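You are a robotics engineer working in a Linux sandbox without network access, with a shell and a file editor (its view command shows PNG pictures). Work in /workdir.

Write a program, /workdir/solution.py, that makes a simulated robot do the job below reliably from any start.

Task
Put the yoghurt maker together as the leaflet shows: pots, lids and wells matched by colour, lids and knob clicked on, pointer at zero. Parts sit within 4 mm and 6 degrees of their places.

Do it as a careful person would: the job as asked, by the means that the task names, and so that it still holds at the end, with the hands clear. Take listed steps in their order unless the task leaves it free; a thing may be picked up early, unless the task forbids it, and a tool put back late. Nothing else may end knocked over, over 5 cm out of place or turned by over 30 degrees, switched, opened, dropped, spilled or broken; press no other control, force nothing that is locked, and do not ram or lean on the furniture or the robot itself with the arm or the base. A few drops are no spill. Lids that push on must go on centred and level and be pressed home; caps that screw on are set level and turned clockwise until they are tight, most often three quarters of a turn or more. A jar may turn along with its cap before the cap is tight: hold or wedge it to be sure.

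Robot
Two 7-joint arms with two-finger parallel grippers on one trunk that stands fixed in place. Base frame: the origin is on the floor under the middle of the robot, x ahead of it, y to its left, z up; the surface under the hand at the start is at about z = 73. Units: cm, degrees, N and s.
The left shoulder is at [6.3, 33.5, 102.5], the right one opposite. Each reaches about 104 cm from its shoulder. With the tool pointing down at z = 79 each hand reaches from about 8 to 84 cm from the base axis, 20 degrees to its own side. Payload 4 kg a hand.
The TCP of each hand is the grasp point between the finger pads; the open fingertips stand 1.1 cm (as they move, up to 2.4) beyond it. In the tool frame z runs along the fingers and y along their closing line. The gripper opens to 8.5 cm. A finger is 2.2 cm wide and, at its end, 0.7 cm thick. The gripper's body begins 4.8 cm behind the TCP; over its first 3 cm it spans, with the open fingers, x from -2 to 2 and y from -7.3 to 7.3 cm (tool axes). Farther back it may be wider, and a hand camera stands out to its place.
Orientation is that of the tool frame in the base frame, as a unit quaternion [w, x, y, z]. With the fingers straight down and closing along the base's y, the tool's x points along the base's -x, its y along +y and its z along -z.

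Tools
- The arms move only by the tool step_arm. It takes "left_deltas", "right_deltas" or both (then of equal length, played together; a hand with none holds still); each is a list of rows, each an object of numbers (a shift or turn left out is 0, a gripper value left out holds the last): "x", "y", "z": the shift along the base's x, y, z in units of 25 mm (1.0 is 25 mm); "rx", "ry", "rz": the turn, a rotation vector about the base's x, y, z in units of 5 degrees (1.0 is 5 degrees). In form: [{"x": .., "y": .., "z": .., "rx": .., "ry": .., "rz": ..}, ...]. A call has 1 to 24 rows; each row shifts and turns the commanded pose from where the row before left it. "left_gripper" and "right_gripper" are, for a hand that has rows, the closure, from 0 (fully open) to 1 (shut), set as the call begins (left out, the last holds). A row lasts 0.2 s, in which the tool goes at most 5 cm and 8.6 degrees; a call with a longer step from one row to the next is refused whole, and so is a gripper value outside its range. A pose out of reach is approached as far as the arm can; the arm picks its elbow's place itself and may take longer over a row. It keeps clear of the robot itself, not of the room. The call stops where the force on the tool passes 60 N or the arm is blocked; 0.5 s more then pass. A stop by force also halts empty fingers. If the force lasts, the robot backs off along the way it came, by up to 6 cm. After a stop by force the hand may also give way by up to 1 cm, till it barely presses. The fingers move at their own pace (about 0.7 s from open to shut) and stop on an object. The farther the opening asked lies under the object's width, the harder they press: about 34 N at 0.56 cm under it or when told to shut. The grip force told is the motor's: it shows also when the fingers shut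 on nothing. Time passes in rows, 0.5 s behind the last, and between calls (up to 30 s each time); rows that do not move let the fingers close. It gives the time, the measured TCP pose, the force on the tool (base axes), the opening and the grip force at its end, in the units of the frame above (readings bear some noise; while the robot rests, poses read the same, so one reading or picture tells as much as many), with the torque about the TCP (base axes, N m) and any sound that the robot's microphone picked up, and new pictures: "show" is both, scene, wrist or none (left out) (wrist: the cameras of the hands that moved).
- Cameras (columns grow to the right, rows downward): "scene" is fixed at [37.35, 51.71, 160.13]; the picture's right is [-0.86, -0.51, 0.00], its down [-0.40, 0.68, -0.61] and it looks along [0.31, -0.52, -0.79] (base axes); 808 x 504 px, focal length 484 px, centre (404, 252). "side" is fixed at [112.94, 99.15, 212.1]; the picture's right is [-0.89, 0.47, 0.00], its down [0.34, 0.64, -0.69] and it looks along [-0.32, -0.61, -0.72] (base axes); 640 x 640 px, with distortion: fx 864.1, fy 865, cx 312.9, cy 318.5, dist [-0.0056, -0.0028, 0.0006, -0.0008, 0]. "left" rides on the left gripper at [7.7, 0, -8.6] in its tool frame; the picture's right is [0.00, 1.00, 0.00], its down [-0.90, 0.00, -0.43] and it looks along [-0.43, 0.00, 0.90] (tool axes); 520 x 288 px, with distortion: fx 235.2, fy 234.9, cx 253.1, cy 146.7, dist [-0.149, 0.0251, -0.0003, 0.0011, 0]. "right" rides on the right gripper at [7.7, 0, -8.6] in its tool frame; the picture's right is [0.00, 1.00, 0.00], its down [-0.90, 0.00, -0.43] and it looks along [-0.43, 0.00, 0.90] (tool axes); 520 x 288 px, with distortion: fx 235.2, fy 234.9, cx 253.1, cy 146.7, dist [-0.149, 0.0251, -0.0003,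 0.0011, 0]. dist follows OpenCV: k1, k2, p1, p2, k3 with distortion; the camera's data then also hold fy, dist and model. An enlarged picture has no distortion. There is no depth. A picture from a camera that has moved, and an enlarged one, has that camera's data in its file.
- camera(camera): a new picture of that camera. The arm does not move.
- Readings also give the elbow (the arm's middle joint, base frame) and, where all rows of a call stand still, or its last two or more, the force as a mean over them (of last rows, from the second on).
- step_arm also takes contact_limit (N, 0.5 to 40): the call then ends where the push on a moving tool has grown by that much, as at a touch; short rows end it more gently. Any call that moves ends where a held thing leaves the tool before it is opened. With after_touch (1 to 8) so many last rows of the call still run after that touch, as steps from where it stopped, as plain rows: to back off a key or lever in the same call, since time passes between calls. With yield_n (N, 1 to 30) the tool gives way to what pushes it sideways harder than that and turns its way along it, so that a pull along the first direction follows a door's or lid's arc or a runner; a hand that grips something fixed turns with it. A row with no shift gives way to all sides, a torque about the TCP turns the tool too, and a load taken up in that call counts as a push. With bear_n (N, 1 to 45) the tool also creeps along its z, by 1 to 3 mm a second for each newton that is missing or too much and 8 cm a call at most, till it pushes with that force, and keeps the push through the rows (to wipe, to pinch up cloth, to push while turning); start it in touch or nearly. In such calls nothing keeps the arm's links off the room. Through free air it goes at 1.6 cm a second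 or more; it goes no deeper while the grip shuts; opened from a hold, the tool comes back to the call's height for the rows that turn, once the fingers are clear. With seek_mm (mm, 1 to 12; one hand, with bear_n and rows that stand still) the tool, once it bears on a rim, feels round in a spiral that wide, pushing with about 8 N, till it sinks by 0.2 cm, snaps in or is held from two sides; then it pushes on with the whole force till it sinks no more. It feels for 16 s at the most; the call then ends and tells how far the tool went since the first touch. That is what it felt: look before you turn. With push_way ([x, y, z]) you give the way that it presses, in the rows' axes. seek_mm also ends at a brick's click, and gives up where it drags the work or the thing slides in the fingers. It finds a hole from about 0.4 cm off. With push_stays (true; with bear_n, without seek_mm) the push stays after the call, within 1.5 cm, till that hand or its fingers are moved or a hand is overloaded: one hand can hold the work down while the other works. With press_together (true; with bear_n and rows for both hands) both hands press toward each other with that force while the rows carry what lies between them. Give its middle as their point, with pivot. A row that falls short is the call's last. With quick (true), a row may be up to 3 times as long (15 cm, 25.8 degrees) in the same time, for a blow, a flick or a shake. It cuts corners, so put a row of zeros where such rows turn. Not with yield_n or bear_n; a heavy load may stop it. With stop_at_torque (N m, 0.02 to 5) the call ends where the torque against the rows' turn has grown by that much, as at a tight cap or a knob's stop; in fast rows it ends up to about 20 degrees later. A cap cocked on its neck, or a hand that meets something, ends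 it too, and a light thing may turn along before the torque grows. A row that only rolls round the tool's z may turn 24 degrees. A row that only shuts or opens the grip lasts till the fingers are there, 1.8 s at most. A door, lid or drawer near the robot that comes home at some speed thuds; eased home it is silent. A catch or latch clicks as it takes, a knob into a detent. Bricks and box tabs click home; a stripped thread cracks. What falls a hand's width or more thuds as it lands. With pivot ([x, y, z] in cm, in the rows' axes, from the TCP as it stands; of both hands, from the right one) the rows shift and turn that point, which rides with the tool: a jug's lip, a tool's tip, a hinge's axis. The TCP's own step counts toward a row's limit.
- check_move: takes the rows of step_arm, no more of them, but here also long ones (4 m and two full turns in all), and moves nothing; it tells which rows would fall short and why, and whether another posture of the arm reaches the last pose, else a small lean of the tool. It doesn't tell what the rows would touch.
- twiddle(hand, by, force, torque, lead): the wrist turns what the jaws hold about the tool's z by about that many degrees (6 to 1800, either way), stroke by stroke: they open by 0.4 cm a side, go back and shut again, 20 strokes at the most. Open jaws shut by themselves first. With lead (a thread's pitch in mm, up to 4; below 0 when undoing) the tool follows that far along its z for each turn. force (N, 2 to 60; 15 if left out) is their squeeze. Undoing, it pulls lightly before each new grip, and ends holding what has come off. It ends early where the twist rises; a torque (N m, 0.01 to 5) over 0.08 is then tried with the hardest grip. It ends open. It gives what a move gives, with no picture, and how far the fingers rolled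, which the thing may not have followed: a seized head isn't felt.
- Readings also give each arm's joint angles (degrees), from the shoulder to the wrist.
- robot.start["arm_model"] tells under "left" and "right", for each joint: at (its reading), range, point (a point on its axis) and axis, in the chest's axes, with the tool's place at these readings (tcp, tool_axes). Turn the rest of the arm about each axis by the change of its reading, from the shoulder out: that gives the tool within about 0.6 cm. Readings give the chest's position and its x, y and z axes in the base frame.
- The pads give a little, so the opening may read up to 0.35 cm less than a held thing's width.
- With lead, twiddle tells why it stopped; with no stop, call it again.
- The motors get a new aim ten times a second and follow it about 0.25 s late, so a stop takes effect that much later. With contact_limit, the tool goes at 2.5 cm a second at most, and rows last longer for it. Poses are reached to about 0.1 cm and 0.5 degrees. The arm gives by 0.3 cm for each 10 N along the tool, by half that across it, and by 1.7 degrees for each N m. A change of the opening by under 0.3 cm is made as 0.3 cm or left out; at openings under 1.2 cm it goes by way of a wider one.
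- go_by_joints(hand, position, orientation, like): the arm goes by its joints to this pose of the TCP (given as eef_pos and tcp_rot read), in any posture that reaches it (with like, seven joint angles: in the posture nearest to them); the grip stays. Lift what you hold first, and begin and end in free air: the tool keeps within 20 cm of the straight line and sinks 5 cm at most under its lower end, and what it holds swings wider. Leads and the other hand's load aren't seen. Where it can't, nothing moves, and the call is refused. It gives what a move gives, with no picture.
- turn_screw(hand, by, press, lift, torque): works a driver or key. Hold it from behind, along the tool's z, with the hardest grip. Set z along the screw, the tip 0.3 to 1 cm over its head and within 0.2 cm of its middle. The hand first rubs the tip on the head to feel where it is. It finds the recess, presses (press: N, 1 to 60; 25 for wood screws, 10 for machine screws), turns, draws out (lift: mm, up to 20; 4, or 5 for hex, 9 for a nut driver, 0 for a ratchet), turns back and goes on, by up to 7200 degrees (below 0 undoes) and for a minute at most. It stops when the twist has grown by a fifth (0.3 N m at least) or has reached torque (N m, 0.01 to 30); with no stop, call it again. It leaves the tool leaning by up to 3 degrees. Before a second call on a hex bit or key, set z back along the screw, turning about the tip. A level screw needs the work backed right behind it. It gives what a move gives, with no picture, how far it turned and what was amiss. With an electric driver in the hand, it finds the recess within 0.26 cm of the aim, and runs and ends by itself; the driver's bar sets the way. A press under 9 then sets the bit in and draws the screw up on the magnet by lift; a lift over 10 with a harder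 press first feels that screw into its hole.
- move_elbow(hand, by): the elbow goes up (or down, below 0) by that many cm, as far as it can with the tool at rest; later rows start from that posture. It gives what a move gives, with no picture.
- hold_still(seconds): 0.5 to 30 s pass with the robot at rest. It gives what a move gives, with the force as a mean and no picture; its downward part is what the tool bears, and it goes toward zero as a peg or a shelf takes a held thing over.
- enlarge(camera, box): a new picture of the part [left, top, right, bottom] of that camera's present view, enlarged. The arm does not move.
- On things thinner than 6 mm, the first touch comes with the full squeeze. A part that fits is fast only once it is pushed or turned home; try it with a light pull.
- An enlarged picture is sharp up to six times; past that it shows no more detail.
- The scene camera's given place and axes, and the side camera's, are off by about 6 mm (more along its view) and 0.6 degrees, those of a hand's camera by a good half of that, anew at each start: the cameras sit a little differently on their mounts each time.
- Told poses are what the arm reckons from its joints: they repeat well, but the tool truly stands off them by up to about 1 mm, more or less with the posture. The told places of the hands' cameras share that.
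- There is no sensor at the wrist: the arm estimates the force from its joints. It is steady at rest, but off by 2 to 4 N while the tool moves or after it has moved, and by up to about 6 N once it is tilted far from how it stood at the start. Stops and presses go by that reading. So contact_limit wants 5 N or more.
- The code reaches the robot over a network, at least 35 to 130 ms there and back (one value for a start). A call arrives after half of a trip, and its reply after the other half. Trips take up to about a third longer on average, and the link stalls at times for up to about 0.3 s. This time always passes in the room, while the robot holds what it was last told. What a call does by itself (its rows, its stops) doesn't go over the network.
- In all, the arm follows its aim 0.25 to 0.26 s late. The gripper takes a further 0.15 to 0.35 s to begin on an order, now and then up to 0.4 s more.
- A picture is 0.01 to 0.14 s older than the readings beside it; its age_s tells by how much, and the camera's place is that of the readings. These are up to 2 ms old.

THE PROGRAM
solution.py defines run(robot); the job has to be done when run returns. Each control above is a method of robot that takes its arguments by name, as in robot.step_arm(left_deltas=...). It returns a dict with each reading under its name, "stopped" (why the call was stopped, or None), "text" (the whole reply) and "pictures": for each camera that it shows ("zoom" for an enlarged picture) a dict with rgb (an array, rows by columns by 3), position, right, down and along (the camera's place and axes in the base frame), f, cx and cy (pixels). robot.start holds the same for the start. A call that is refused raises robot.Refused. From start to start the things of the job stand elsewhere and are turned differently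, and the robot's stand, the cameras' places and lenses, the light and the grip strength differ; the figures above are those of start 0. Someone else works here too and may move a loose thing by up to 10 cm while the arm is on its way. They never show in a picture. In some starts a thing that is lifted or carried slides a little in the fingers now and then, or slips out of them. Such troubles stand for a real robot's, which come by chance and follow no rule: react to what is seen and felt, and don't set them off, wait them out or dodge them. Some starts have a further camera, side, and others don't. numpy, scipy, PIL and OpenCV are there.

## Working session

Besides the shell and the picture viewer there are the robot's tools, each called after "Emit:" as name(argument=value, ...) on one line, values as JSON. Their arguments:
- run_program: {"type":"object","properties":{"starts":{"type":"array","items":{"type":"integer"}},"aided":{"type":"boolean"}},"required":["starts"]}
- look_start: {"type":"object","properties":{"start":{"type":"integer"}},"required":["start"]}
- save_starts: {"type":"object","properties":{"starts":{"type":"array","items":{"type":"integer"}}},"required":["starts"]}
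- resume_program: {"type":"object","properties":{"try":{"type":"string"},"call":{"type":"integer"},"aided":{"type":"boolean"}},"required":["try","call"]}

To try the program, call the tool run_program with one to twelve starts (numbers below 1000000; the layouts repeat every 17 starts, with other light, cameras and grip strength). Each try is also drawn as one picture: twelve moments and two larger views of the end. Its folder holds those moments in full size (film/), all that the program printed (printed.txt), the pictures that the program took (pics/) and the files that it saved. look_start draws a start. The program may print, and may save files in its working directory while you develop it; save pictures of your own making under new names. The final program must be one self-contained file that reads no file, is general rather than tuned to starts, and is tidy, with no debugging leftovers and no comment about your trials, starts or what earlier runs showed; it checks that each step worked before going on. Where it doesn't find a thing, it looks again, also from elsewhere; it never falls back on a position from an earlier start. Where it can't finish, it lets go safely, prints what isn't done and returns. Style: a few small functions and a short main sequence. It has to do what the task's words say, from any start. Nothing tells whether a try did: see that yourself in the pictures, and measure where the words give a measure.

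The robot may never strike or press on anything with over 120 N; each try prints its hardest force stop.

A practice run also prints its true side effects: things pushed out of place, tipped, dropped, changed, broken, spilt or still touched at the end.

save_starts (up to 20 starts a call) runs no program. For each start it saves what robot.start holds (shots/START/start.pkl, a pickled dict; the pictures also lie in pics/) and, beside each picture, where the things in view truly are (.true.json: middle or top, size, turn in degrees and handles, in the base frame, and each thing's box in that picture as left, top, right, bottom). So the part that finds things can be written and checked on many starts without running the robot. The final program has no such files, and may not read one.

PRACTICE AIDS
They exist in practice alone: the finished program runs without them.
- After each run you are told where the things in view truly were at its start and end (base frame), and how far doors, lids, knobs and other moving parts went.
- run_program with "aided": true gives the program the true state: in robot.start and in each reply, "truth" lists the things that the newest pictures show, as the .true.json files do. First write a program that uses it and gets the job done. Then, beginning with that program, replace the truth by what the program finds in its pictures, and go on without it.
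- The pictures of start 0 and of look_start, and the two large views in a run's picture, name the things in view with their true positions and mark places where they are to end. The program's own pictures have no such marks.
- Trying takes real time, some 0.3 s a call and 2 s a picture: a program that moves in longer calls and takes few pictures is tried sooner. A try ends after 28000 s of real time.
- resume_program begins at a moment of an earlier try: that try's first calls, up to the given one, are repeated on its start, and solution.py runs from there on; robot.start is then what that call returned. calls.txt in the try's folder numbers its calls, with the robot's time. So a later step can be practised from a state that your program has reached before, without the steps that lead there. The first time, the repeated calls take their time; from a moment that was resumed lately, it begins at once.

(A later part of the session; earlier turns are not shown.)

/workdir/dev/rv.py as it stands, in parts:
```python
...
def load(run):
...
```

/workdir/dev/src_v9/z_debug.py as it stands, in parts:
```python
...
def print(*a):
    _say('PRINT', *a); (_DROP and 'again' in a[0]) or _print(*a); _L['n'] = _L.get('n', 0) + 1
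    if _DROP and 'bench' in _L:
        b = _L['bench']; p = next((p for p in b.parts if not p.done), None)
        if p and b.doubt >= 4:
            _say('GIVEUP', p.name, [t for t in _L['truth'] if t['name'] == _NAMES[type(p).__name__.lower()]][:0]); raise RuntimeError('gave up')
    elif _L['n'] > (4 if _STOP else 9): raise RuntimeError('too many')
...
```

Emit:
run_program(starts=[174,175,176,177,178,179,180,181,182,183,184,185])

```text
start 174: the program ran to its end; ended at 1081 s after 700 calls; force stops 0; side effects: none; picture: runs/049_start174/film.png
truly, at the start (base frame, cm): yoghurt pot middle [74.9, -24.1, 77.9], turned -116.0 degrees; yoghurt pot middle [61.4, -34.1, 77.9], turned -134.0 degrees; yoghurt pot middle [74.8, -13.5, 77.9], turned -63.0 degrees; yoghurt pot middle [65.4, -13.8, 77.9], turned -42.0 degrees; yoghurt pot middle [64.0, -23.9, 77.9], turned 147.0 degrees; yoghurt pot middle [72.9, -36.5, 77.9], turned -137.0 degrees; clear cover middle [60.7, 47.1, 79.7], turned 40.0 degrees; pot lid middle [49.2, 26.5, 75.2], turned 0.0 degrees; pot lid middle [46.1, -14.1, 75.2], turned 68.0 degrees; pot lid middle [50.4, -25.4, 75.2], turned 31.0 degrees; pot lid middle [63.3, 24.7, 75.2], turned -90.0 degrees; pot lid middle [74.8, 25.9, 75.2], turned -84.0 degrees; pot lid middle [52.6, -34.8, 75.2], turned -104.0 degrees; timer knob middle [42.3, 13.2, 74.7], turned -30.0 degrees; yoghurt maker base middle [61.1, 5.5, 76.7], turned -90.0 degrees; yoghurt maker board middle [60.0, 5.5, 73.7], turned -90.0 degrees
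truly, at the end (base frame, cm): yoghurt pot middle [67.5, 13.5, 80.5], turned -56.0 degrees; yoghurt pot middle [67.4, 5.5, 80.5], turned -103.0 degrees; yoghurt pot middle [67.3, -2.5, 80.5], turned -30.0 degrees; yoghurt pot middle [59.5, 13.5, 80.5], turned -22.0 degrees; yoghurt pot middle [59.6, 5.5, 80.5], turned 162.0 degrees; yoghurt pot middle [59.7, -2.4, 80.5], turned -107.0 degrees; clear cover middle [63.4, 5.6, 82.3], turned -90.0 degrees; pot lid middle [67.5, 13.5, 83.5], turned -59.0 degrees; pot lid middle [67.4, 5.5, 83.5], turned 83.0 degrees; pot lid middle [67.3, -2.5, 83.5], turned 138.0 degrees; pot lid middle [59.5, 13.5, 83.5], turned 165.0 degrees; pot lid middle [59.6, 5.5, 83.5], turned -113.0 degrees; pot lid middle [59.7, -2.4, 83.5], turned -39.0 degrees; timer knob middle [51.9, -2.0, 78.1], turned -90.0 degrees
purple lid: it has moved; looking again
The yoghurt maker is put together.

start 175: the program ran to its end; ended at 966 s after 635 calls; force stops 0; side effects: none; picture: runs/049_start175/film.png
truly, at the start (base frame, cm): yoghurt pot middle [79.2, -21.4, 76.4], turned -12.0 degrees; yoghurt pot middle [59.2, -29.1, 77.9], turned -90.0 degrees; yoghurt pot middle [79.8, -7.2, 76.9], turned 123.0 degrees; yoghurt pot middle [61.5, -9.5, 77.9], turned -90.0 degrees; yoghurt pot middle [59.8, -18.6, 77.9], turned 85.0 degrees; yoghurt pot middle [74.9, -31.2, 77.9], turned 5.0 degrees; clear cover middle [57.0, 47.6, 79.7], turned -10.0 degrees; pot lid middle [54.5, 31.3, 75.2], turned -93.0 degrees; pot lid middle [53.6, -8.5, 75.2], turned 115.0 degrees; pot lid middle [51.5, -18.0, 75.2], turned -90.0 degrees; pot lid middle [63.3, 29.7, 75.2], turned -90.0 degrees; pot lid middle [72.2, 29.7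, 75.2], turned -90.0 degrees; pot lid middle [50.5, -30.0, 75.2], turned 50.0 degrees; timer knob middle [45.2, 15.3, 75.4], turned -26.0 degrees; yoghurt maker base middle [61.1, 10.5, 76.7], turned -90.0 degrees; yoghurt maker board middle [60.0, 10.5, 73.7], turned -90.0 degrees
truly, at the end (base frame, cm): yoghurt pot middle [67.3, 18.5, 80.5], turned 81.0 degrees; yoghurt pot middle [67.4, 10.6, 80.5], turned 31.0 degrees; yoghurt pot middle [67.4, 2.5, 80.5], turned 93.0 degrees; yoghurt pot middle [59.6, 18.5, 80.5], turned -90.0 degrees; yoghurt pot middle [59.5, 10.5, 80.5], turned 101.0 degrees; yoghurt pot middle [59.6, 2.6, 80.5], turned 35.0 degrees; clear cover middle [63.5, 10.6, 82.3], turned -90.0 degrees; pot lid middle [67.3, 18.5, 83.5], turned -166.0 degrees; pot lid middle [67.4, 10.6, 83.5], turned 133.0 degrees; pot lid middle [67.4, 2.5, 83.5], turned -88.0 degrees; pot lid middle [59.6, 18.5, 83.5], turned 163.0 degrees; pot lid middle [59.5, 10.5, 83.5], turned -89.0 degrees; pot lid middle [59.6, 2.6, 83.5], turned 96.0 degrees; timer knob middle [51.9, 3.0, 78.1], turned -89.0 degrees; yoghurt maker base middle [61.1, 10.5, 76.7], turned -90.0 degrees
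The yoghurt maker is put together.

start 176: the program ran to its end; ended at 1062 s after 717 calls; force stops 0; side effects: none; picture: runs/049_start176/film.png
truly, at the start (base frame, cm): yoghurt pot middle [64.8, -23.2, 77.9], turned 84.0 degrees; yoghurt pot middle [52.3, -34.9, 77.9], turned 120.0 degrees; yoghurt pot middle [69.5, -8.9, 76.4], turned 53.0 degrees; yoghurt pot middle [51.5, -14.5, 77.9], turned -90.0 degrees; yoghurt pot middle [51.5, -23.0, 77.9], turned -90.0 degrees; yoghurt pot middle [63.0, -32.7, 77.9], turned 46.0 degrees; clear cover middle [51.2, 41.3, 79.7], turned -178.0 degrees; pot lid middle [44.4, 24.7, 75.2], turned -90.0 degrees; pot lid middle [41.5, -14.5, 75.2], turned -90.0 degrees; pot lid middle [41.5, -23.0, 75.2], turned -90.0 degrees; pot lid middle [54.1, 25.9, 75.2], turned -17.0 degrees; pot lid middle [62.2, 24.7, 75.2], turned -90.0 degrees; pot lid middle [43.0, -31.2, 75.2], turned 38.0 degrees; timer knob middle [33.6, 30.1, 75.4], turned 17.0 degrees; yoghurt maker base middle [51.1, 5.5, 76.7], turned -90.0 degrees; yoghurt maker board middle [50.0, 5.5, 73.7], turned -90.0 degrees
truly, at the end (base frame, cm): yoghurt pot middle [57.4, 13.4, 80.5], turned 73.0 degrees; yoghurt pot middle [57.5, 5.5, 80.5], turned 180.0 degrees; yoghurt pot middle [57.5, -2.5, 80.5], turned 23.0 degrees; yoghurt pot middle [49.5, 13.5, 80.5], turned -75.0 degrees; yoghurt pot middle [49.7, 5.5, 80.5], turned -89.0 degrees; yoghurt pot middle [49.6, -2.6, 80.5], turned 76.0 degrees; clear cover middle [53.5, 5.6, 82.3], turned 90.0 degrees; pot lid middle [57.4, 13.4, 83.5], turned -78.0 degrees; pot lid middle [57.5, 5.5, 83.5], turned -78.0 degrees; pot lid middle [57.5, -2.5, 83.5], turned 60.0 degrees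; pot lid middle [49.5, 13.5, 83.5], turned -122.0 degrees; pot lid middle [49.7, 5.5, 83.5], turned -88.0 degrees; pot lid middle [49.6, -2.6, 83.5], turned 83.0 degrees; timer knob middle [41.9, -2.0, 78.1], turned -90.0 degrees
red pot: it has moved; looking again
knob: the fingers met something; looking again
The yoghurt maker is put together.

start 177: the program ran to its end; ended at 1051 s after 689 calls; force stops 0; side effects: none; picture: runs/049_start177/film.png
truly, at the start (base frame, cm): yoghurt pot middle [64.5, -20.1, 77.9], turned -171.0 degrees; yoghurt pot middle [56.5, -31.5, 77.9], turned -90.0 degrees; yoghurt pot middle [74.9, -17.6, 76.4], turned -177.0 degrees; yoghurt pot middle [55.4, -14.9, 77.9], turned -31.0 degrees; yoghurt pot middle [56.5, -23.0, 77.9], turned -90.0 degrees; yoghurt pot middle [67.0, -35.7, 77.9], turned -145.0 degrees; clear cover middle [52.7, 43.6, 79.7], turned 89.0 degrees; pot lid middle [49.4, 24.7, 75.2], turned -90.0 degrees; pot lid middle [46.5, -14.5, 75.2], turned -90.0 degrees; pot lid middle [46.5, -23.0, 75.2], turned -90.0 degrees; pot lid middle [58.3, 24.7, 75.2], turned -90.0 degrees; pot lid middle [67.2, 24.7, 75.2], turned -90.0 degrees; pot lid middle [47.3, -36.9, 75.2], turned 127.0 degrees; timer knob middle [36.7, 11.2, 74.5], turned -92.0 degrees; yoghurt maker base middle [56.1, 5.5, 76.7], turned -90.0 degrees; yoghurt maker board middle [55.0, 5.5, 73.7], turned -90.0 degrees
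truly, at the end (base frame, cm): yoghurt pot middle [62.4, 13.5, 80.5], turned -140.0 degrees; yoghurt pot middle [62.4, 5.4, 80.5], turned -74.0 degrees; yoghurt pot middle [62.4, -2.6, 80.5], turned -161.0 degrees; yoghurt pot middle [54.6, 13.6, 80.5], turned -30.0 degrees; yoghurt pot middle [54.6, 5.6, 80.5], turned -105.0 degrees; yoghurt pot middle [54.6, -2.5, 80.5], turned -130.0 degrees; clear cover middle [58.5, 5.6, 82.3], turned 90.0 degrees; pot lid middle [62.4, 13.5, 83.5], turned -89.0 degrees; pot lid middle [62.4, 5.4, 83.5], turned -2.0 degrees; pot lid middle [62.4, -2.6, 83.5], turned -91.0 degrees; pot lid middle [54.6, 13.6, 83.5], turned 165.0 degrees; pot lid middle [54.6, 5.6, 83.5], turned -180.0 degrees; pot lid middle [54.6, -2.5, 83.5], turned 172.0 degrees; timer knob middle [46.9, -2.0, 78.1], turned -91.0 degrees
The yoghurt maker is put together.

start 178: the program ran to its end; ended at 1234 s after 825 calls; force stops 0; side effects: none; picture: runs/049_start178/film.png
truly, at the start (base frame, cm): yoghurt pot middle [66.5, -26.6, 77.9], turned -104.0 degrees; yoghurt pot middle [64.3, -34.3, 77.9], turned -98.0 degrees; yoghurt pot middle [79.0, -18.9, 75.7], turned -98.0 degrees; yoghurt pot middle [59.7, -18.0, 77.9], turned 5.0 degrees; yoghurt pot middle [54.1, -27.9, 77.9], turned -2.0 degrees; yoghurt pot middle [78.5, -37.1, 75.7], turned 87.0 degrees; clear cover middle [51.2, 46.6, 79.7], turned 85.0 degrees; pot lid middle [49.4, 24.7, 75.2], turned -90.0 degrees; pot lid middle [46.5, -14.5, 75.2], turned -90.0 degrees; pot lid middle [46.5, -23.0, 75.2], turned -90.0 degrees; pot lid middle [58.3, 24.7, 75.2], turned -90.0 degrees; pot lid middle [67.1, 29.5, 75.2], turned -156.0 degrees; pot lid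 middle [48.2, -36.4, 75.2], turned 18.0 degrees; timer knob middle [36.7, 20.0, 74.5], turned -90.0 degrees; yoghurt maker base middle [56.1, 5.5, 76.7], turned -90.0 degrees; yoghurt maker board middle [55.0, 5.5, 73.7], turned -90.0 degrees
truly, at the end (base frame, cm): yoghurt pot middle [62.4, 13.5, 80.5], turned -91.0 degrees; yoghurt pot middle [62.5, 5.6, 80.5], turned -67.0 degrees; yoghurt pot middle [62.5, -2.5, 80.5], turned -105.0 degrees; yoghurt pot middle [54.7, 13.5, 80.5], turned 51.0 degrees; yoghurt pot middle [54.6, 5.5, 80.5], turned 28.0 degrees; yoghurt pot middle [54.7, -2.5, 80.5], turned -150.0 degrees; clear cover middle [58.5, 5.4, 82.3], turned 91.0 degrees; pot lid middle [62.4, 13.5, 83.5], turned -92.0 degrees; pot lid middle [62.5, 5.6, 83.5], turned -149.0 degrees; pot lid middle [62.5, -2.5, 83.5], turned 2.0 degrees; pot lid middle [54.7, 13.5, 83.5], turned 165.0 degrees; pot lid middle [54.6, 5.5, 83.5], turned 160.0 degrees; pot lid middle [54.7, -2.5, 83.5], turned 64.0 degrees; timer knob middle [46.9, -2.0, 78.1], turned -88.0 degrees
red pot: it has moved; looking again
The yoghurt maker is put together.

start 179: the program ran to its end; ended at 898 s after 615 calls; force stops 0; side effects: none; picture: runs/049_start179/film.png
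truly, at the start (base frame, cm): yoghurt pot middle [71.4, -40.6, 76.4], turned -44.0 degrees; yoghurt pot middle [51.5, -46.5, 77.9], turned -90.0 degrees; yoghurt pot middle [69.2, -23.1, 76.4], turned 25.0 degrees; yoghurt pot middle [51.5, -29.5, 77.9], turned -90.0 degrees; yoghurt pot middle [51.5, -38.0, 77.9], turned -90.0 degrees; yoghurt pot middle [60.5, -46.5, 77.9], turned -90.0 degrees; clear cover middle [42.6, 28.3, 79.7], turned -92.0 degrees; pot lid middle [44.4, 9.7, 75.2], turned -90.0 degrees; pot lid middle [41.5, -29.5, 75.2], turned -90.0 degrees; pot lid middle [41.5, -38.0, 75.2], turned -90.0 degrees; pot lid middle [53.3, 9.7, 75.2], turned -90.0 degrees; pot lid middle [62.2, 9.7, 75.2], turned -90.0 degrees; pot lid middle [41.5, -46.5, 75.2], turned -90.0 degrees; timer knob middle [35.9, 5.4, 75.4], turned -15.0 degrees; yoghurt maker base middle [51.1, -9.5, 76.7], turned -90.0 degrees; yoghurt maker board middle [50.0, -9.5, 73.7], turned -90.0 degrees
truly, at the end (base frame, cm): yoghurt pot middle [57.3, -1.5, 80.5], turned 16.0 degrees; yoghurt pot middle [57.4, -9.5, 80.5], turned 3.0 degrees; yoghurt pot middle [57.4, -17.5, 80.5], turned -36.0 degrees; yoghurt pot middle [49.6, -1.4, 80.5], turned -45.0 degrees; yoghurt pot middle [49.5, -9.4, 80.5], turned 10.0 degrees; yoghurt pot middle [49.6, -17.4, 80.5], turned -60.0 degrees; clear cover middle [53.4, -9.5, 82.3], turned -90.0 degrees; pot lid middle [57.3, -1.5, 83.5], turned -122.0 degrees; pot lid middle [57.4, -9.5, 83.5], turned -58.0 degrees; pot lid middle [57.4, -17.5, 83.5], turned 1.0 degrees; pot lid middle [49.6, -1.4, 83.5], turned -119.0 degrees; pot lid middle [49.5, -9.4, 83.5], turned -90.0 degrees; pot lid middle [49.6, -17.4, 83.5], turned -29.0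 degrees; timer knob middle [41.9, -17.0, 78.1], turned -91.0 degrees; yoghurt maker base middle [51.1, -9.5, 76.7], turned -90.0 degrees; yoghurt maker board middle [50.0, -9.5, 73.7], turned -90.0 degrees
The yoghurt maker is put together.

start 180: the program ran to its end; ended at 996 s after 688 calls; force stops 0; side effects: none; picture: runs/049_start180/film.png
truly, at the start (base frame, cm): yoghurt pot middle [79.8, -20.5, 77.9], turned 28.0 degrees; yoghurt pot middle [66.5, -26.5, 77.9], turned -90.0 degrees; yoghurt pot middle [77.6, -7.4, 77.9], turned 105.0 degrees; yoghurt pot middle [66.5, -9.5, 77.9], turned -90.0 degrees; yoghurt pot middle [68.0, -18.3, 77.9], turned -72.0 degrees; yoghurt pot middle [75.2, -31.3, 77.9], turned 16.0 degrees; clear cover middle [67.1, 53.1, 79.7], turned 139.0 degrees; pot lid middle [56.1, 31.8, 75.2], turned 17.0 degrees; pot lid middle [56.5, -9.5, 75.2], turned -90.0 degrees; pot lid middle [56.5, -18.0, 75.2], turned -90.0 degrees; pot lid middle [68.1, 31.8, 75.2], turned 66.0 degrees; pot lid middle [78.0, 32.6, 75.2], turned 103.0 degrees; pot lid middle [54.9, -33.3, 74.9], turned 167.0 degrees; timer knob middle [50.3, 22.1, 75.4], turned -24.0 degrees; yoghurt maker base middle [66.1, 10.5, 76.7], turned -90.0 degrees; yoghurt maker board middle [65.0, 10.5, 73.7], turned -90.0 degrees
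truly, at the end (base frame, cm): yoghurt pot middle [72.3, 18.5, 80.5], turned 118.0 degrees; yoghurt pot middle [72.3, 10.5, 80.5], turned 15.0 degrees; yoghurt pot middle [72.4, 2.6, 80.5], turned 107.0 degrees; yoghurt pot middle [64.5, 18.5, 80.5], turned -105.0 degrees; yoghurt pot middle [64.7, 10.5, 80.5], turned -76.0 degrees; yoghurt pot middle [64.7, 2.4, 80.5], turned 46.0 degrees; clear cover middle [68.5, 10.5, 82.3], turned 90.0 degrees; pot lid middle [72.3, 18.5, 83.5], turned 33.0 degrees; pot lid middle [72.3, 10.5, 83.5], turned -89.0 degrees; pot lid middle [72.4, 2.6, 83.5], turned -74.0 degrees; pot lid middle [64.5, 18.5, 83.5], turned -8.0 degrees; pot lid middle [64.7, 10.5, 83.5], turned 59.0 degrees; pot lid middle [64.7, 2.4, 83.5], turned -61.0 degrees; timer knob middle [56.9, 3.0, 78.1], turned -89.0 degrees
purple lid: it has moved; looking again
The yoghurt maker is put together.

start 181: the program ran to its end; ended at 1035 s after 680 calls; force stops 0; side effects: none; picture: runs/049_start181/film.png
truly, at the start (base frame, cm): yoghurt pot middle [64.8, -28.9, 77.9], turned 60.0 degrees; yoghurt pot middle [48.8, -49.5, 75.7], turned 176.0 degrees; yoghurt pot middle [60.3, -18.4, 77.9], turned -91.0 degrees; yoghurt pot middle [53.3, -18.9, 77.9], turned -94.0 degrees; yoghurt pot middle [52.6, -28.7, 77.9], turned 39.0 degrees; yoghurt pot middle [60.5, -36.5, 77.9], turned -90.0 degrees; clear cover middle [44.2, 38.6, 79.7], turned 86.0 degrees; pot lid middle [40.7, 21.1, 75.2], turned -180.0 degrees; pot lid middle [44.8, -19.6, 75.2], turned 94.0 degrees; pot lid middle [41.5, -28.0, 75.2], turned -90.0 degrees; pot lid middle [53.3, 19.7, 75.2], turned -90.0 degrees; pot lid middle [62.2, 19.7, 75.2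], turned -90.0 degrees; pot lid middle [38.5, -42.4, 75.2], turned 61.0 degrees; timer knob middle [35.8, 14.3, 75.4], turned 100.0 degrees; yoghurt maker base middle [51.1, 0.5, 76.7], turned -90.0 degrees; yoghurt maker board middle [50.0, 0.5, 73.7], turned -90.0 degrees
truly, at the end (base frame, cm): yoghurt pot middle [57.4, 8.5, 80.5], turned 90.0 degrees; yoghurt pot middle [57.5, 0.6, 80.5], turned -178.0 degrees; yoghurt pot middle [57.4, -7.4, 80.5], turned -60.0 degrees; yoghurt pot middle [49.5, 8.6, 80.5], turned -77.0 degrees; yoghurt pot middle [49.6, 0.5, 80.5], turned 53.0 degrees; yoghurt pot middle [49.6, -7.4, 80.5], turned -74.0 degrees; clear cover middle [53.6, 0.6, 82.3], turned 90.0 degrees; pot lid middle [57.4, 8.5, 83.5], turned 178.0 degrees; pot lid middle [57.5, 0.6, 83.5], turned 125.0 degrees; pot lid middle [57.4, -7.4, 83.5], turned -44.0 degrees; pot lid middle [49.5, 8.6, 83.5], turned -92.0 degrees; pot lid middle [49.6, 0.5, 83.5], turned -73.0 degrees; pot lid middle [49.6, -7.4, 83.5], turned 107.0 degrees; timer knob middle [41.9, -7.0, 78.1], turned -90.0 degrees
The yoghurt maker is put together.

start 182: the program ran to its end; ended at 1226 s after 807 calls; force stops 0; side effects: none; picture: runs/049_start182/film.png
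truly, at the start (base frame, cm): yoghurt pot middle [81.8, -33.0, 76.4], turned 147.0 degrees; yoghurt pot middle [61.5, -41.5, 77.9], turned -90.0 degrees; yoghurt pot middle [79.2, -22.4, 76.4], turned -68.0 degrees; yoghurt pot middle [61.5, -24.5, 77.9], turned -90.0 degrees; yoghurt pot middle [61.5, -33.0, 77.9], turned -90.0 degrees; yoghurt pot middle [74.3, -41.6, 77.9], turned -46.0 degrees; clear cover middle [60.2, 39.4, 79.6], turned -41.0 degrees; pot lid middle [46.9, 16.5, 75.2], turned 101.0 degrees; pot lid middle [51.5, -24.5, 75.2], turned -90.0 degrees; pot lid middle [51.5, -33.0, 75.2], turned -90.0 degrees; pot lid middle [63.3, 14.7, 75.2], turned -90.0 degrees; pot lid middle [72.2, 14.7, 75.2], turned -90.0 degrees; pot lid middle [51.5, -41.5, 75.2], turned -90.0 degrees; timer knob middle [44.4, -0.2, 75.4], turned 52.0 degrees; yoghurt maker base middle [61.1, -4.5, 76.7], turned -90.0 degrees; yoghurt maker board middle [60.0, -4.5, 73.7], turned -90.0 degrees
truly, at the end (base frame, cm): yoghurt pot middle [67.5, 3.4, 80.5], turned 105.0 degrees; yoghurt pot middle [67.4, -4.6, 80.5], turned 15.0 degrees; yoghurt pot middle [67.4, -12.5, 80.5], turned -23.0 degrees; yoghurt pot middle [59.6, 3.4, 80.5], turned -44.0 degrees; yoghurt pot middle [59.6, -4.5, 80.5], turned 137.0 degrees; yoghurt pot middle [59.5, -12.5, 80.5], turned -31.0 degrees; clear cover middle [63.6, -4.5, 82.3], turned -90.0 degrees; pot lid middle [67.5, 3.4, 83.5], turned 86.0 degrees; pot lid middle [67.4, -4.6, 83.7], turned 13.0 degrees; pot lid middle [67.4, -12.5, 83.5], turned -88.0 degrees; pot lid middle [59.6, 3.4, 83.5], turned -88.0 degrees; pot lid middle [59.6, -4.5, 83.5], turned -90.0 degrees; pot lid middle [59.5, -12.6, 83.7], turned -31.0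 degrees; timer knob middle [51.9, -12.0, 78.1], turned -89.0 degrees
red pot: it slipped out of the fingers; looking again
orange pot: it slipped out of the fingers; looking again
The yoghurt maker is put together.

start 183: the program ran to its end; ended at 1113 s after 719 calls; force stops 0; side effects: none; picture: runs/049_start183/film.png
truly, at the start (base frame, cm): yoghurt pot middle [70.9, -19.1, 77.9], turned 122.0 degrees; yoghurt pot middle [56.5, -31.5, 77.9], turned -90.0 degrees; yoghurt pot middle [74.7, -8.6, 77.0], turned 73.0 degrees; yoghurt pot middle [56.5, -14.5, 77.9], turned -90.0 degrees; yoghurt pot middle [56.7, -21.8, 77.9], turned -18.0 degrees; yoghurt pot middle [65.9, -34.3, 77.9], turned 117.0 degrees; clear cover middle [59.9, 38.5, 79.7], turned -179.0 degrees; pot lid middle [49.4, 24.7, 75.2], turned -90.0 degrees; pot lid middle [46.5, -14.5, 75.2], turned -90.0 degrees; pot lid middle [46.5, -23.0, 75.2], turned -90.0 degrees; pot lid middle [58.3, 24.7, 75.2], turned -90.0 degrees; pot lid middle [67.2, 24.7, 75.2], turned -90.0 degrees; pot lid middle [46.5, -31.5, 75.2], turned -90.0 degrees; timer knob middle [36.6, 15.6, 74.5], turned -91.0 degrees; yoghurt maker base middle [56.1, 5.5, 76.7], turned -90.0 degrees; yoghurt maker board middle [55.0, 5.5, 73.7], turned -90.0 degrees
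truly, at the end (base frame, cm): yoghurt pot middle [62.5, 13.5, 80.5], turned -173.0 degrees; yoghurt pot middle [62.4, 5.4, 80.5], turned 15.0 degrees; yoghurt pot middle [62.5, -2.6, 80.5], turned 159.0 degrees; yoghurt pot middle [54.6, 13.5, 80.5], turned -89.0 degrees; yoghurt pot middle [54.6, 5.5, 80.5], turned -33.0 degrees; yoghurt pot middle [54.7, -2.5, 80.5], turned 132.0 degrees; clear cover middle [58.6, 5.4, 82.3], turned 90.0 degrees; pot lid middle [62.5, 13.5, 83.5], turned -61.0 degrees; pot lid middle [62.4, 5.4, 83.5], turned 1.0 degrees; pot lid middle [62.5, -2.6, 83.5], turned -88.0 degrees; pot lid middle [54.6, 13.5, 83.5], turned 148.0 degrees; pot lid middle [54.6, 5.5, 83.5], turned -60.0 degrees; pot lid middle [54.7, -2.5, 83.5], turned -42.0 degrees; timer knob middle [46.9, -2.0, 78.1], turned -90.0 degrees
red pot: it slipped out of the fingers; looking again
The yoghurt maker is put together.

start 184: the program ran to its end; ended at 1030 s after 677 calls; force stops 0; side effects: none; picture: runs/049_start184/film.png
truly, at the start (base frame, cm): yoghurt pot middle [74.9, -21.8, 77.9], turned -168.0 degrees; yoghurt pot middle [66.5, -31.7, 77.9], turned 98.0 degrees; yoghurt pot middle [73.9, -12.8, 77.9], turned -122.0 degrees; yoghurt pot middle [61.5, -14.5, 77.9], turned -90.0 degrees; yoghurt pot middle [61.5, -23.0, 77.9], turned -90.0 degrees; yoghurt pot middle [75.8, -31.2, 77.9], turned 69.0 degrees; clear cover middle [62.0, 47.2, 79.7], turned 138.0 degrees; pot lid middle [54.4, 24.7, 75.2], turned -90.0 degrees; pot lid middle [47.0, -12.1, 75.2], turned 177.0 degrees; pot lid middle [53.2, -23.2, 75.2], turned 136.0 degrees; pot lid middle [64.2, 23.8, 75.2], turned -19.0 degrees; pot lid middle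 [72.2, 24.7, 75.2], turned -90.0 degrees; pot lid middle [53.1, -32.7, 75.2], turned 44.0 degrees; timer knob middle [42.1, 14.2, 74.5], turned 86.0 degrees; yoghurt maker base middle [61.1, 5.5, 76.7], turned -90.0 degrees; yoghurt maker board middle [60.0, 5.5, 73.7], turned -90.0 degrees
truly, at the end (base frame, cm): yoghurt pot middle [67.5, 13.6, 80.5], turned -93.0 degrees; yoghurt pot middle [67.5, 5.5, 80.5], turned 158.0 degrees; yoghurt pot middle [67.4, -2.5, 80.5], turned -137.0 degrees; yoghurt pot middle [59.6, 13.5, 80.5], turned -75.0 degrees; yoghurt pot middle [59.6, 5.5, 80.5], turned -89.0 degrees; yoghurt pot middle [59.5, -2.5, 80.5], turned 99.0 degrees; clear cover middle [63.6, 5.5, 82.3], turned 90.0 degrees; pot lid middle [67.5, 13.6, 83.5], turned -104.0 degrees; pot lid middle [67.5, 5.5, 83.5], turned -154.0 degrees; pot lid middle [67.4, -2.5, 83.5], turned -134.0 degrees; pot lid middle [59.6, 13.5, 83.5], turned -119.0 degrees; pot lid middle [59.6, 5.5, 83.5], turned -90.0 degrees; pot lid middle [59.5, -2.5, 83.5], turned 88.0 degrees; timer knob middle [51.9, -2.0, 78.1], turned -89.0 degrees
The yoghurt maker is put together.

start 185: the program ran to its end; ended at 1680 s after 1204 calls; force stops 0; side effects: yog knob on the floor; picture: runs/049_start185/film.png
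truly, at the start (base frame, cm): yoghurt pot middle [73.2, -19.1, 75.7], turned 89.0 degrees; yoghurt pot middle [51.5, -29.8, 77.9], turned 19.0 degrees; yoghurt pot middle [65.2, -8.5, 77.9], turned 62.0 degrees; yoghurt pot middle [51.5, -9.5, 77.9], turned -90.0 degrees; yoghurt pot middle [51.5, -18.0, 77.9], turned -90.0 degrees; yoghurt pot middle [65.3, -26.5, 77.9], turned 179.0 degrees; clear cover middle [49.7, 51.8, 79.7], turned -5.0 degrees; pot lid middle [44.4, 29.7, 75.2], turned -90.0 degrees; pot lid middle [41.5, -9.5, 75.2], turned -90.0 degrees; pot lid middle [39.0, -20.1, 75.2], turned -107.0 degrees; pot lid middle [53.3, 29.7, 75.2], turned -90.0 degrees; pot lid middle [57.6, 37.6, 75.2], turned -179.0 degrees; pot lid middle [41.6, -29.9, 75.2], turned 15.0 degrees; timer knob middle [34.6, 29.7, 75.4], turned -61.0 degrees; yoghurt maker base middle [51.1, 10.5, 76.7], turned -90.0 degrees; yoghurt maker board middle [50.0, 10.5, 73.7], turned -90.0 degrees
truly, at the end (base frame, cm): yoghurt pot middle [57.5, 18.5, 80.5], turned 104.0 degrees; yoghurt pot middle [57.5, 10.6, 80.5], turned 139.0 degrees; yoghurt pot middle [57.5, 2.5, 80.5], turned 61.0 degrees; yoghurt pot middle [49.7, 18.6, 80.5], turned -105.0 degrees; yoghurt pot middle [49.5, 10.5, 80.5], turned -90.0 degrees; yoghurt pot middle [49.6, 2.5, 80.5], turned -151.0 degrees; clear cover middle [49.7, 51.8, 79.7], turned -5.0 degrees; pot lid middle [57.5, 18.5, 83.5], turned -104.0 degrees; pot lid middle [57.5, 10.6, 83.5], turned -106.0 degrees; pot lid middle [57.5, 2.5, 83.5], turned -32.0 degrees; pot lid middle [49.7, 18.6, 83.5], turned 169.0 degrees; pot lid middle [49.5, 10.5, 83.5], turned 136.0 degrees; pot lid middle [49.6, 2.5, 83.5], turned 31.0 degrees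; timer knob middle [103.7, 12.2, 1.5], turned 104.0 degrees; yoghurt maker base middle [51.1, 10.5, 76.7], turned -90.0 degrees; yoghurt maker board middle [50.0, 10.5, 73.7], turned -90.0 degrees
orange lid: it is not where it was; looking again
knob: it slipped out of the fingers; looking again
knob: it is not where it was; looking again
knob: it is not where it was; looking again
knob: it is not in sight; looking again
knob: it is not in sight; looking again
knob: it is not where it was; looking again
knob: it is out of reach; looking again
knob: it is out of reach; looking again
knob: it is out of reach; looking again
knob: it is out of reach; looking again
knob: it is out of reach; looking again
knob: it is out of reach; looking again
knob: it is out of reach; looking again
knob: it is out of reach; looking again
knob: it is out of reach; looking again
knob: it is out of reach; looking again
Not done: knob, cover
```

View /workdir/runs/049_start185/film.png

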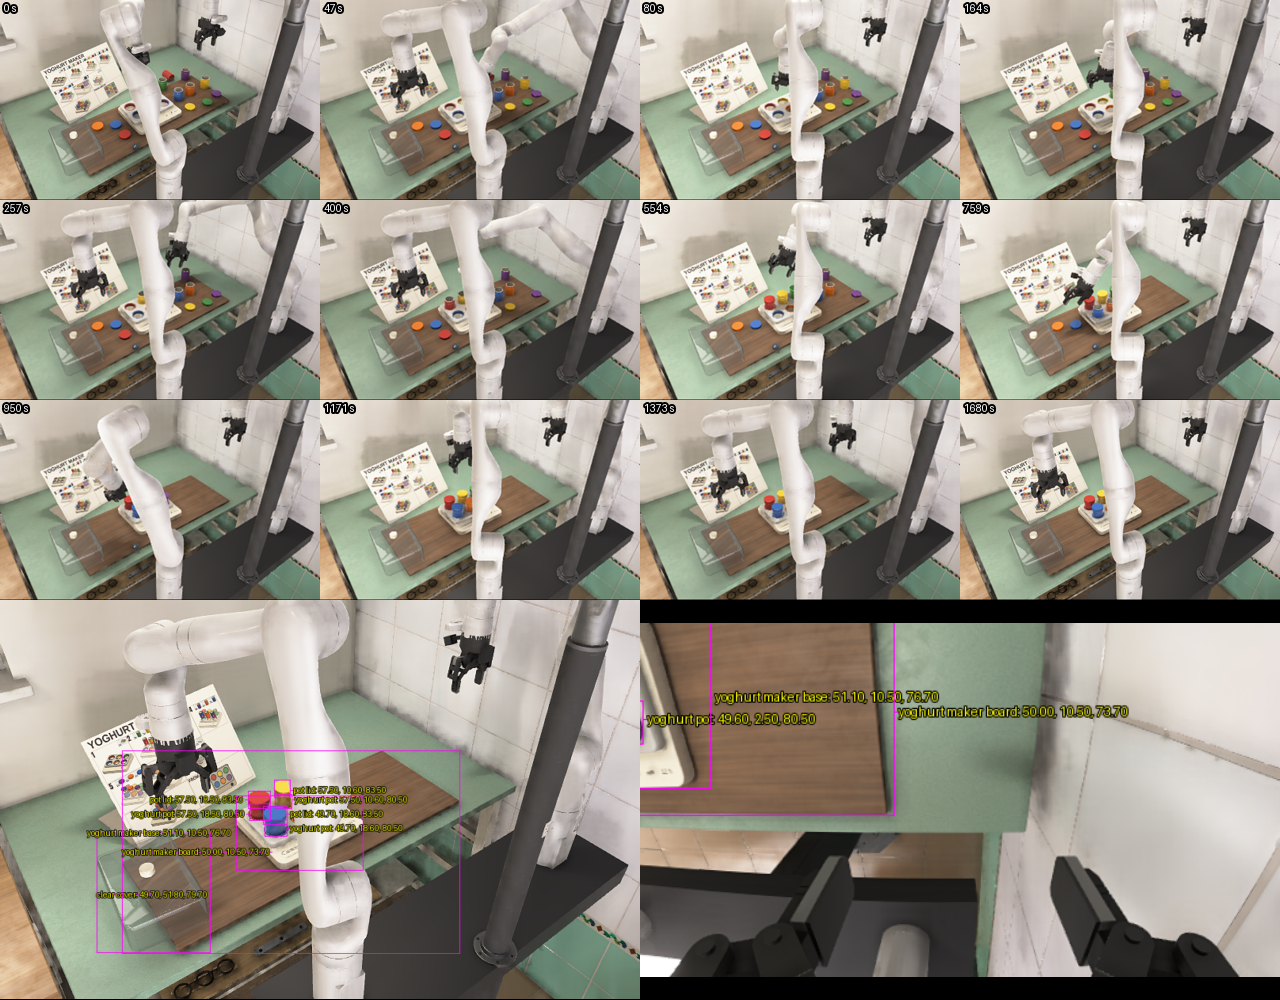

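```bash
cd /workdir && awk '$2>=930 && $2<=1090' runs/049_start185/calls.txt | awk '{printf "%s:%s:%s  ", $1,$2,$4} END{print ""}' && ls runs/049_start185/pics | wc -l && ls runs/049_start185/pics | grep png | tr '\n' ' '
```

```text
644:930.3:step_arm  645:931.9:step_arm  646:932.0:enlarge  647:934.1:step_arm  648:935.0:step_arm  649:936.2:step_arm  650:936.2:enlarge  651:938.0:step_arm  652:939.8:step_arm  653:941.4:step_arm  654:942.3:step_arm  655:943.5:step_arm  656:945.0:step_arm  657:945.7:step_arm  658:947.5:step_arm  659:947.5:enlarge  660:949.0:step_arm  661:950.4:step_arm  662:951.9:move_elbow  663:951.9:enlarge  664:953.9:step_arm  665:955.4:step_arm  666:956.2:step_arm  667:956.2:enlarge  668:958.3:step_arm  669:959.7:step_arm  670:959.8:enlarge  671:962.9:step_arm  672:964.0:step_arm  673:965.4:step_arm  674:969.3:step_arm  675:969.4:enlarge  676:972.0:step_arm  677:973.6:step_arm  678:975.4:step_arm  679:976.7:step_arm  680:978.4:step_arm  681:980.5:step_arm  682:981.7:step_arm  683:981.7:camera  684:983.8:step_arm  685:983.9:camera  686:985.6:step_arm  687:985.6:camera  688:987.0:step_arm  689:987.1:camera  690:989.2:step_arm  691:989.3:camera  692:991.4:step_arm  693:992.3:step_arm  694:992.3:camera  695:993.7:step_arm  696:994.6:step_arm  697:996.2:step_arm  698:997.1:step_arm  699:997.2:camera  700:998.5:step_arm  701:998.6:camera  702:1000.0:step_arm  703:1000.7:step_arm  704:1000.8:camera  705:1002.1:step_arm  706:1003.0:step_arm  707:1003.1:camera  708:1004.5:step_arm  709:1004.5:camera  710:1006.6:step_arm  711:1006.7:camera  712:1024.7:step_arm  713:1025.5:step_arm  714:1027.7:step_arm  715:1028.8:step_arm  716:1028.9:enlarge  717:1031.0:step_arm  718:1032.5:move_elbow  719:1033.9:step_arm  720:1035.3:move_elbow  721:1035.3:enlarge  722:1036.4:step_arm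  723:1038.0:step_arm  724:1039.2:step_arm  725:1039.2:camera  726:1041.3:step_arm  727:1041.4:camera  728:1043.5:step_arm  729:1043.6:camera  730:1045.7:step_arm  731:1046.6:step_arm  732:1046.7:camera  733:1048.8:step_arm  734:1048.8:camera  735:1051.0:step_arm  736:1052.6:step_arm  737:1052.6:camera  738:1054.7:step_arm  739:1055.7:step_arm  740:1057.2:step_arm  741:1058.2:step_arm  742:1058.2:camera  743:1059.7:step_arm  744:1059.8:camera  745:1061.2:step_arm  746:1062.0:step_arm  747:1062.1:camera  748:1063.5:step_arm  749:1064.7:move_elbow  750:1064.7:camera  751:1066.1:step_arm  752:1066.1:camera  753:1067.5:step_arm  754:1069.0:step_arm  755:1069.1:camera  756:1086.5:step_arm  757:1087.5:step_arm  758:1088.8:step_arm  
622
000_left.png 000_right.png 000_scene.png 000_side.png 018_right.png 020_right.png 022_right.png 026_right.png 028_right.png 030_right.png 034_zoom.png 037_zoom.png 052_zoom.png 056_zoom.png 064_left.png 066_left.png 070_left.png 072_left.png 074_left.png 078_left.png 083_zoom.png 086_zoom.png 097_zoom.png 1001_left.png 1004_left.png 1006_left.png 1008_left.png 100_zoom.png 1011_left.png 1013_left.png 1016_left.png 1021_right.png 1023_right.png 1025_right.png 1028_right.png 1030_right.png 1032_right.png 1036_right.png 1038_right.png 1040_right.png 1043_right.png 1045_right.png 1047_right.png 1052_left.png 1054_left.png 1057_left.png 105_zoom.png 1061_left.png 1063_left.png 1066_left.png 1069_left.png 1071_left.png 1073_left.png 1075_left.png 1077_left.png 1080_left.png 1085_right.png 1087_right.png 1089_right.png 1093_right.png 1095_right.png 1097_right.png 109_zoom.png 1101_right.png 1103_right.png 1106_right.png 1108_right.png 1110_right.png 1113_right.png 1118_left.png 1120_left.png 1124_left.png 1127_left.png 1129_left.png 1132_left.png 1136_left.png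 1138_left.png 1140_left.png 1142_left.png 1144_left.png 1147_left.png 1152_right.png 1154_right.png 1156_right.png 115_zoom.png 1160_right.png 1162_right.png 1165_right.png 1170_right.png 1172_right.png 1174_right.png 1177_right.png 1179_right.png 1181_right.png 1186_left.png 1188_left.png 1191_left.png 1194_left.png 1196_left.png 1198_left.png 1202_left.png 1204_left.png 1207_left.png 1210_left.png 1212_left.png 1215_left.png 1220_right.png 1222_right.png 1226_right.png 1228_right.png 1230_right.png 1233_right.png 1237_right.png 1239_right.png 1241_right.png 1243_right.png 1245_right.png 1248_right.png 1253_left.png 1255_left.png 1258_left.png 1260_left.png 1262_left.png 1265_left.png 130_zoom.png 134_zoom.png 140_zoom.png 143_zoom.png 151_zoom.png 171_zoom.png 175_zoom.png 181_zoom.png 184_zoom.png 190_zoom.png 207_zoom.png 210_zoom.png 223_zoom.png 244_zoom.png 247_zoom.png 256_zoom.png 278_zoom.png 281_zoom.png 284_zoom.png 287_zoom.png 293_zoom.png 310_zoom.png 313_zoom.png 317_zoom.png 326_zoom.png 329_zoom.png 331_zoom.png 334_zoom.png 343_zoom.png 357_zoom.png 361_zoom.png 365_zoom.png 373_zoom.png 377_zoom.png 382_zoom.png 385_zoom.png 391_zoom.png 406_zoom.png 410_zoom.png 414_zoom.png 424_zoom.png 427_zoom.png 432_zoom.png 435_zoom.png 440_zoom.png 456_zoom.png 459_zoom.png 462_zoom.png 465_zoom.png 471_zoom.png 483_zoom.png 486_zoom.png 490_zoom.png 495_zoom.png 500_zoom.png 512_zoom.png 516_zoom.png 520_zoom.png 523_zoom.png 528_zoom.png 543_zoom.png 546_zoom.png 550_zoom.png 559_zoom.png 562_zoom.png 568_zoom.png 573_zoom.png 577_left.png 579_left.png 582_left.png 585_left.png 587_left.png 590_left.png 595_right.png 597_right.png 600_right.png 603_right.png 605_right.png 608_right.png 614_zoom.png 617_zoom.png 625_zoom.png 643_zoom.png 647_zoom.png 651_zoom.png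 659_zoom.png 662_zoom.png 666_zoom.png 670_zoom.png 678_zoom.png 696_zoom.png 699_zoom.png 703_zoom.png 712_zoom.png 717_zoom.png 721_zoom.png 724_zoom.png 729_zoom.png 737_left.png 739_left.png 741_left.png 743_left.png 745_left.png 748_left.png 753_right.png 755_right.png 759_right.png 762_right.png 764_right.png 766_right.png 771_zoom.png 776_zoom.png 780_left.png 782_left.png 784_left.png 787_left.png 789_left.png 792_left.png 798_right.png 800_right.png 803_right.png 806_right.png 808_right.png 811_right.png 816_zoom.png 820_zoom.png 824_left.png 826_left.png 829_left.png 831_left.png 833_left.png 835_left.png 841_right.png 843_right.png 847_right.png 850_right.png 852_right.png 855_right.png 859_right.png 861_right.png 864_right.png 866_right.png 868_right.png 871_right.png 876_left.png 878_left.png 880_left.png 883_left.png 885_left.png 889_left.png 893_left.png 895_left.png 898_left.png 901_left.png 903_left.png 905_left.png 910_right.png 912_right.png 915_right.png 918_right.png 920_right.png 923_right.png 931_zoom.png 933_zoom.png 938_left.png 940_left.png 943_left.png 946_left.png 948_left.png 951_left.png 956_right.png 958_right.png 960_right.png 963_right.png 965_right.png 968_right.png 971_right.png 973_right.png 977_right.png 979_right.png 982_right.png 984_right.png 989_left.png 991_left.png 993_left.png 996_left.png 998_left.png 
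```

```bash
cd /workdir && python - <<'EOF'
from PIL import Image, ImageDraw
import json
d='runs/049_start185/pics/'
names=['724_zoom','729_zoom','737_left','745_left','748_left','771_zoom']
W=Image.new('RGB',(1560,600))
for i,n in enumerate(names):
    im=Image.open(d+n+'.png').convert('RGB'); im.thumbnail((520,300)); ImageDraw.Draw(im).text((4,4),n,fill=(255,255,0))
    W.paste(im,((i%3)*520,(i//3)*300))
    j=json.load(open(d+n+'.json')); print(n,{k:j[k] for k in j if k in('position',)})
W.save('dev/m185.png')
EOF
cat runs/049_start185/printed.txt | head -5; ls runs/049_start185/pics | grep -E '^7(2|3)[0-9]'
```

```text
724_zoom {'position': [39.48, 42.16, 97.69]}
729_zoom {'position': [43.54, 32.2, 88.62]}
737_left {'position': [55.03, 37.59, 112.54]}
745_left {'position': [53.54, 1.66, 113.74]}
748_left {'position': [54.95, 19.51, 112.6]}
771_zoom {'position': [70.79, 51.52, 99.61]}
orange lid: it is not where it was; looking again
knob: it slipped out of the fingers; looking again
knob: it is not where it was; looking again
knob: it is not where it was; looking again
knob: it is not in sight; looking again
721_zoom.json
721_zoom.png
724_zoom.json
724_zoom.png
729_zoom.json
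729_zoom.png
737_left.json
737_left.png
739_left.json
739_left.png
```

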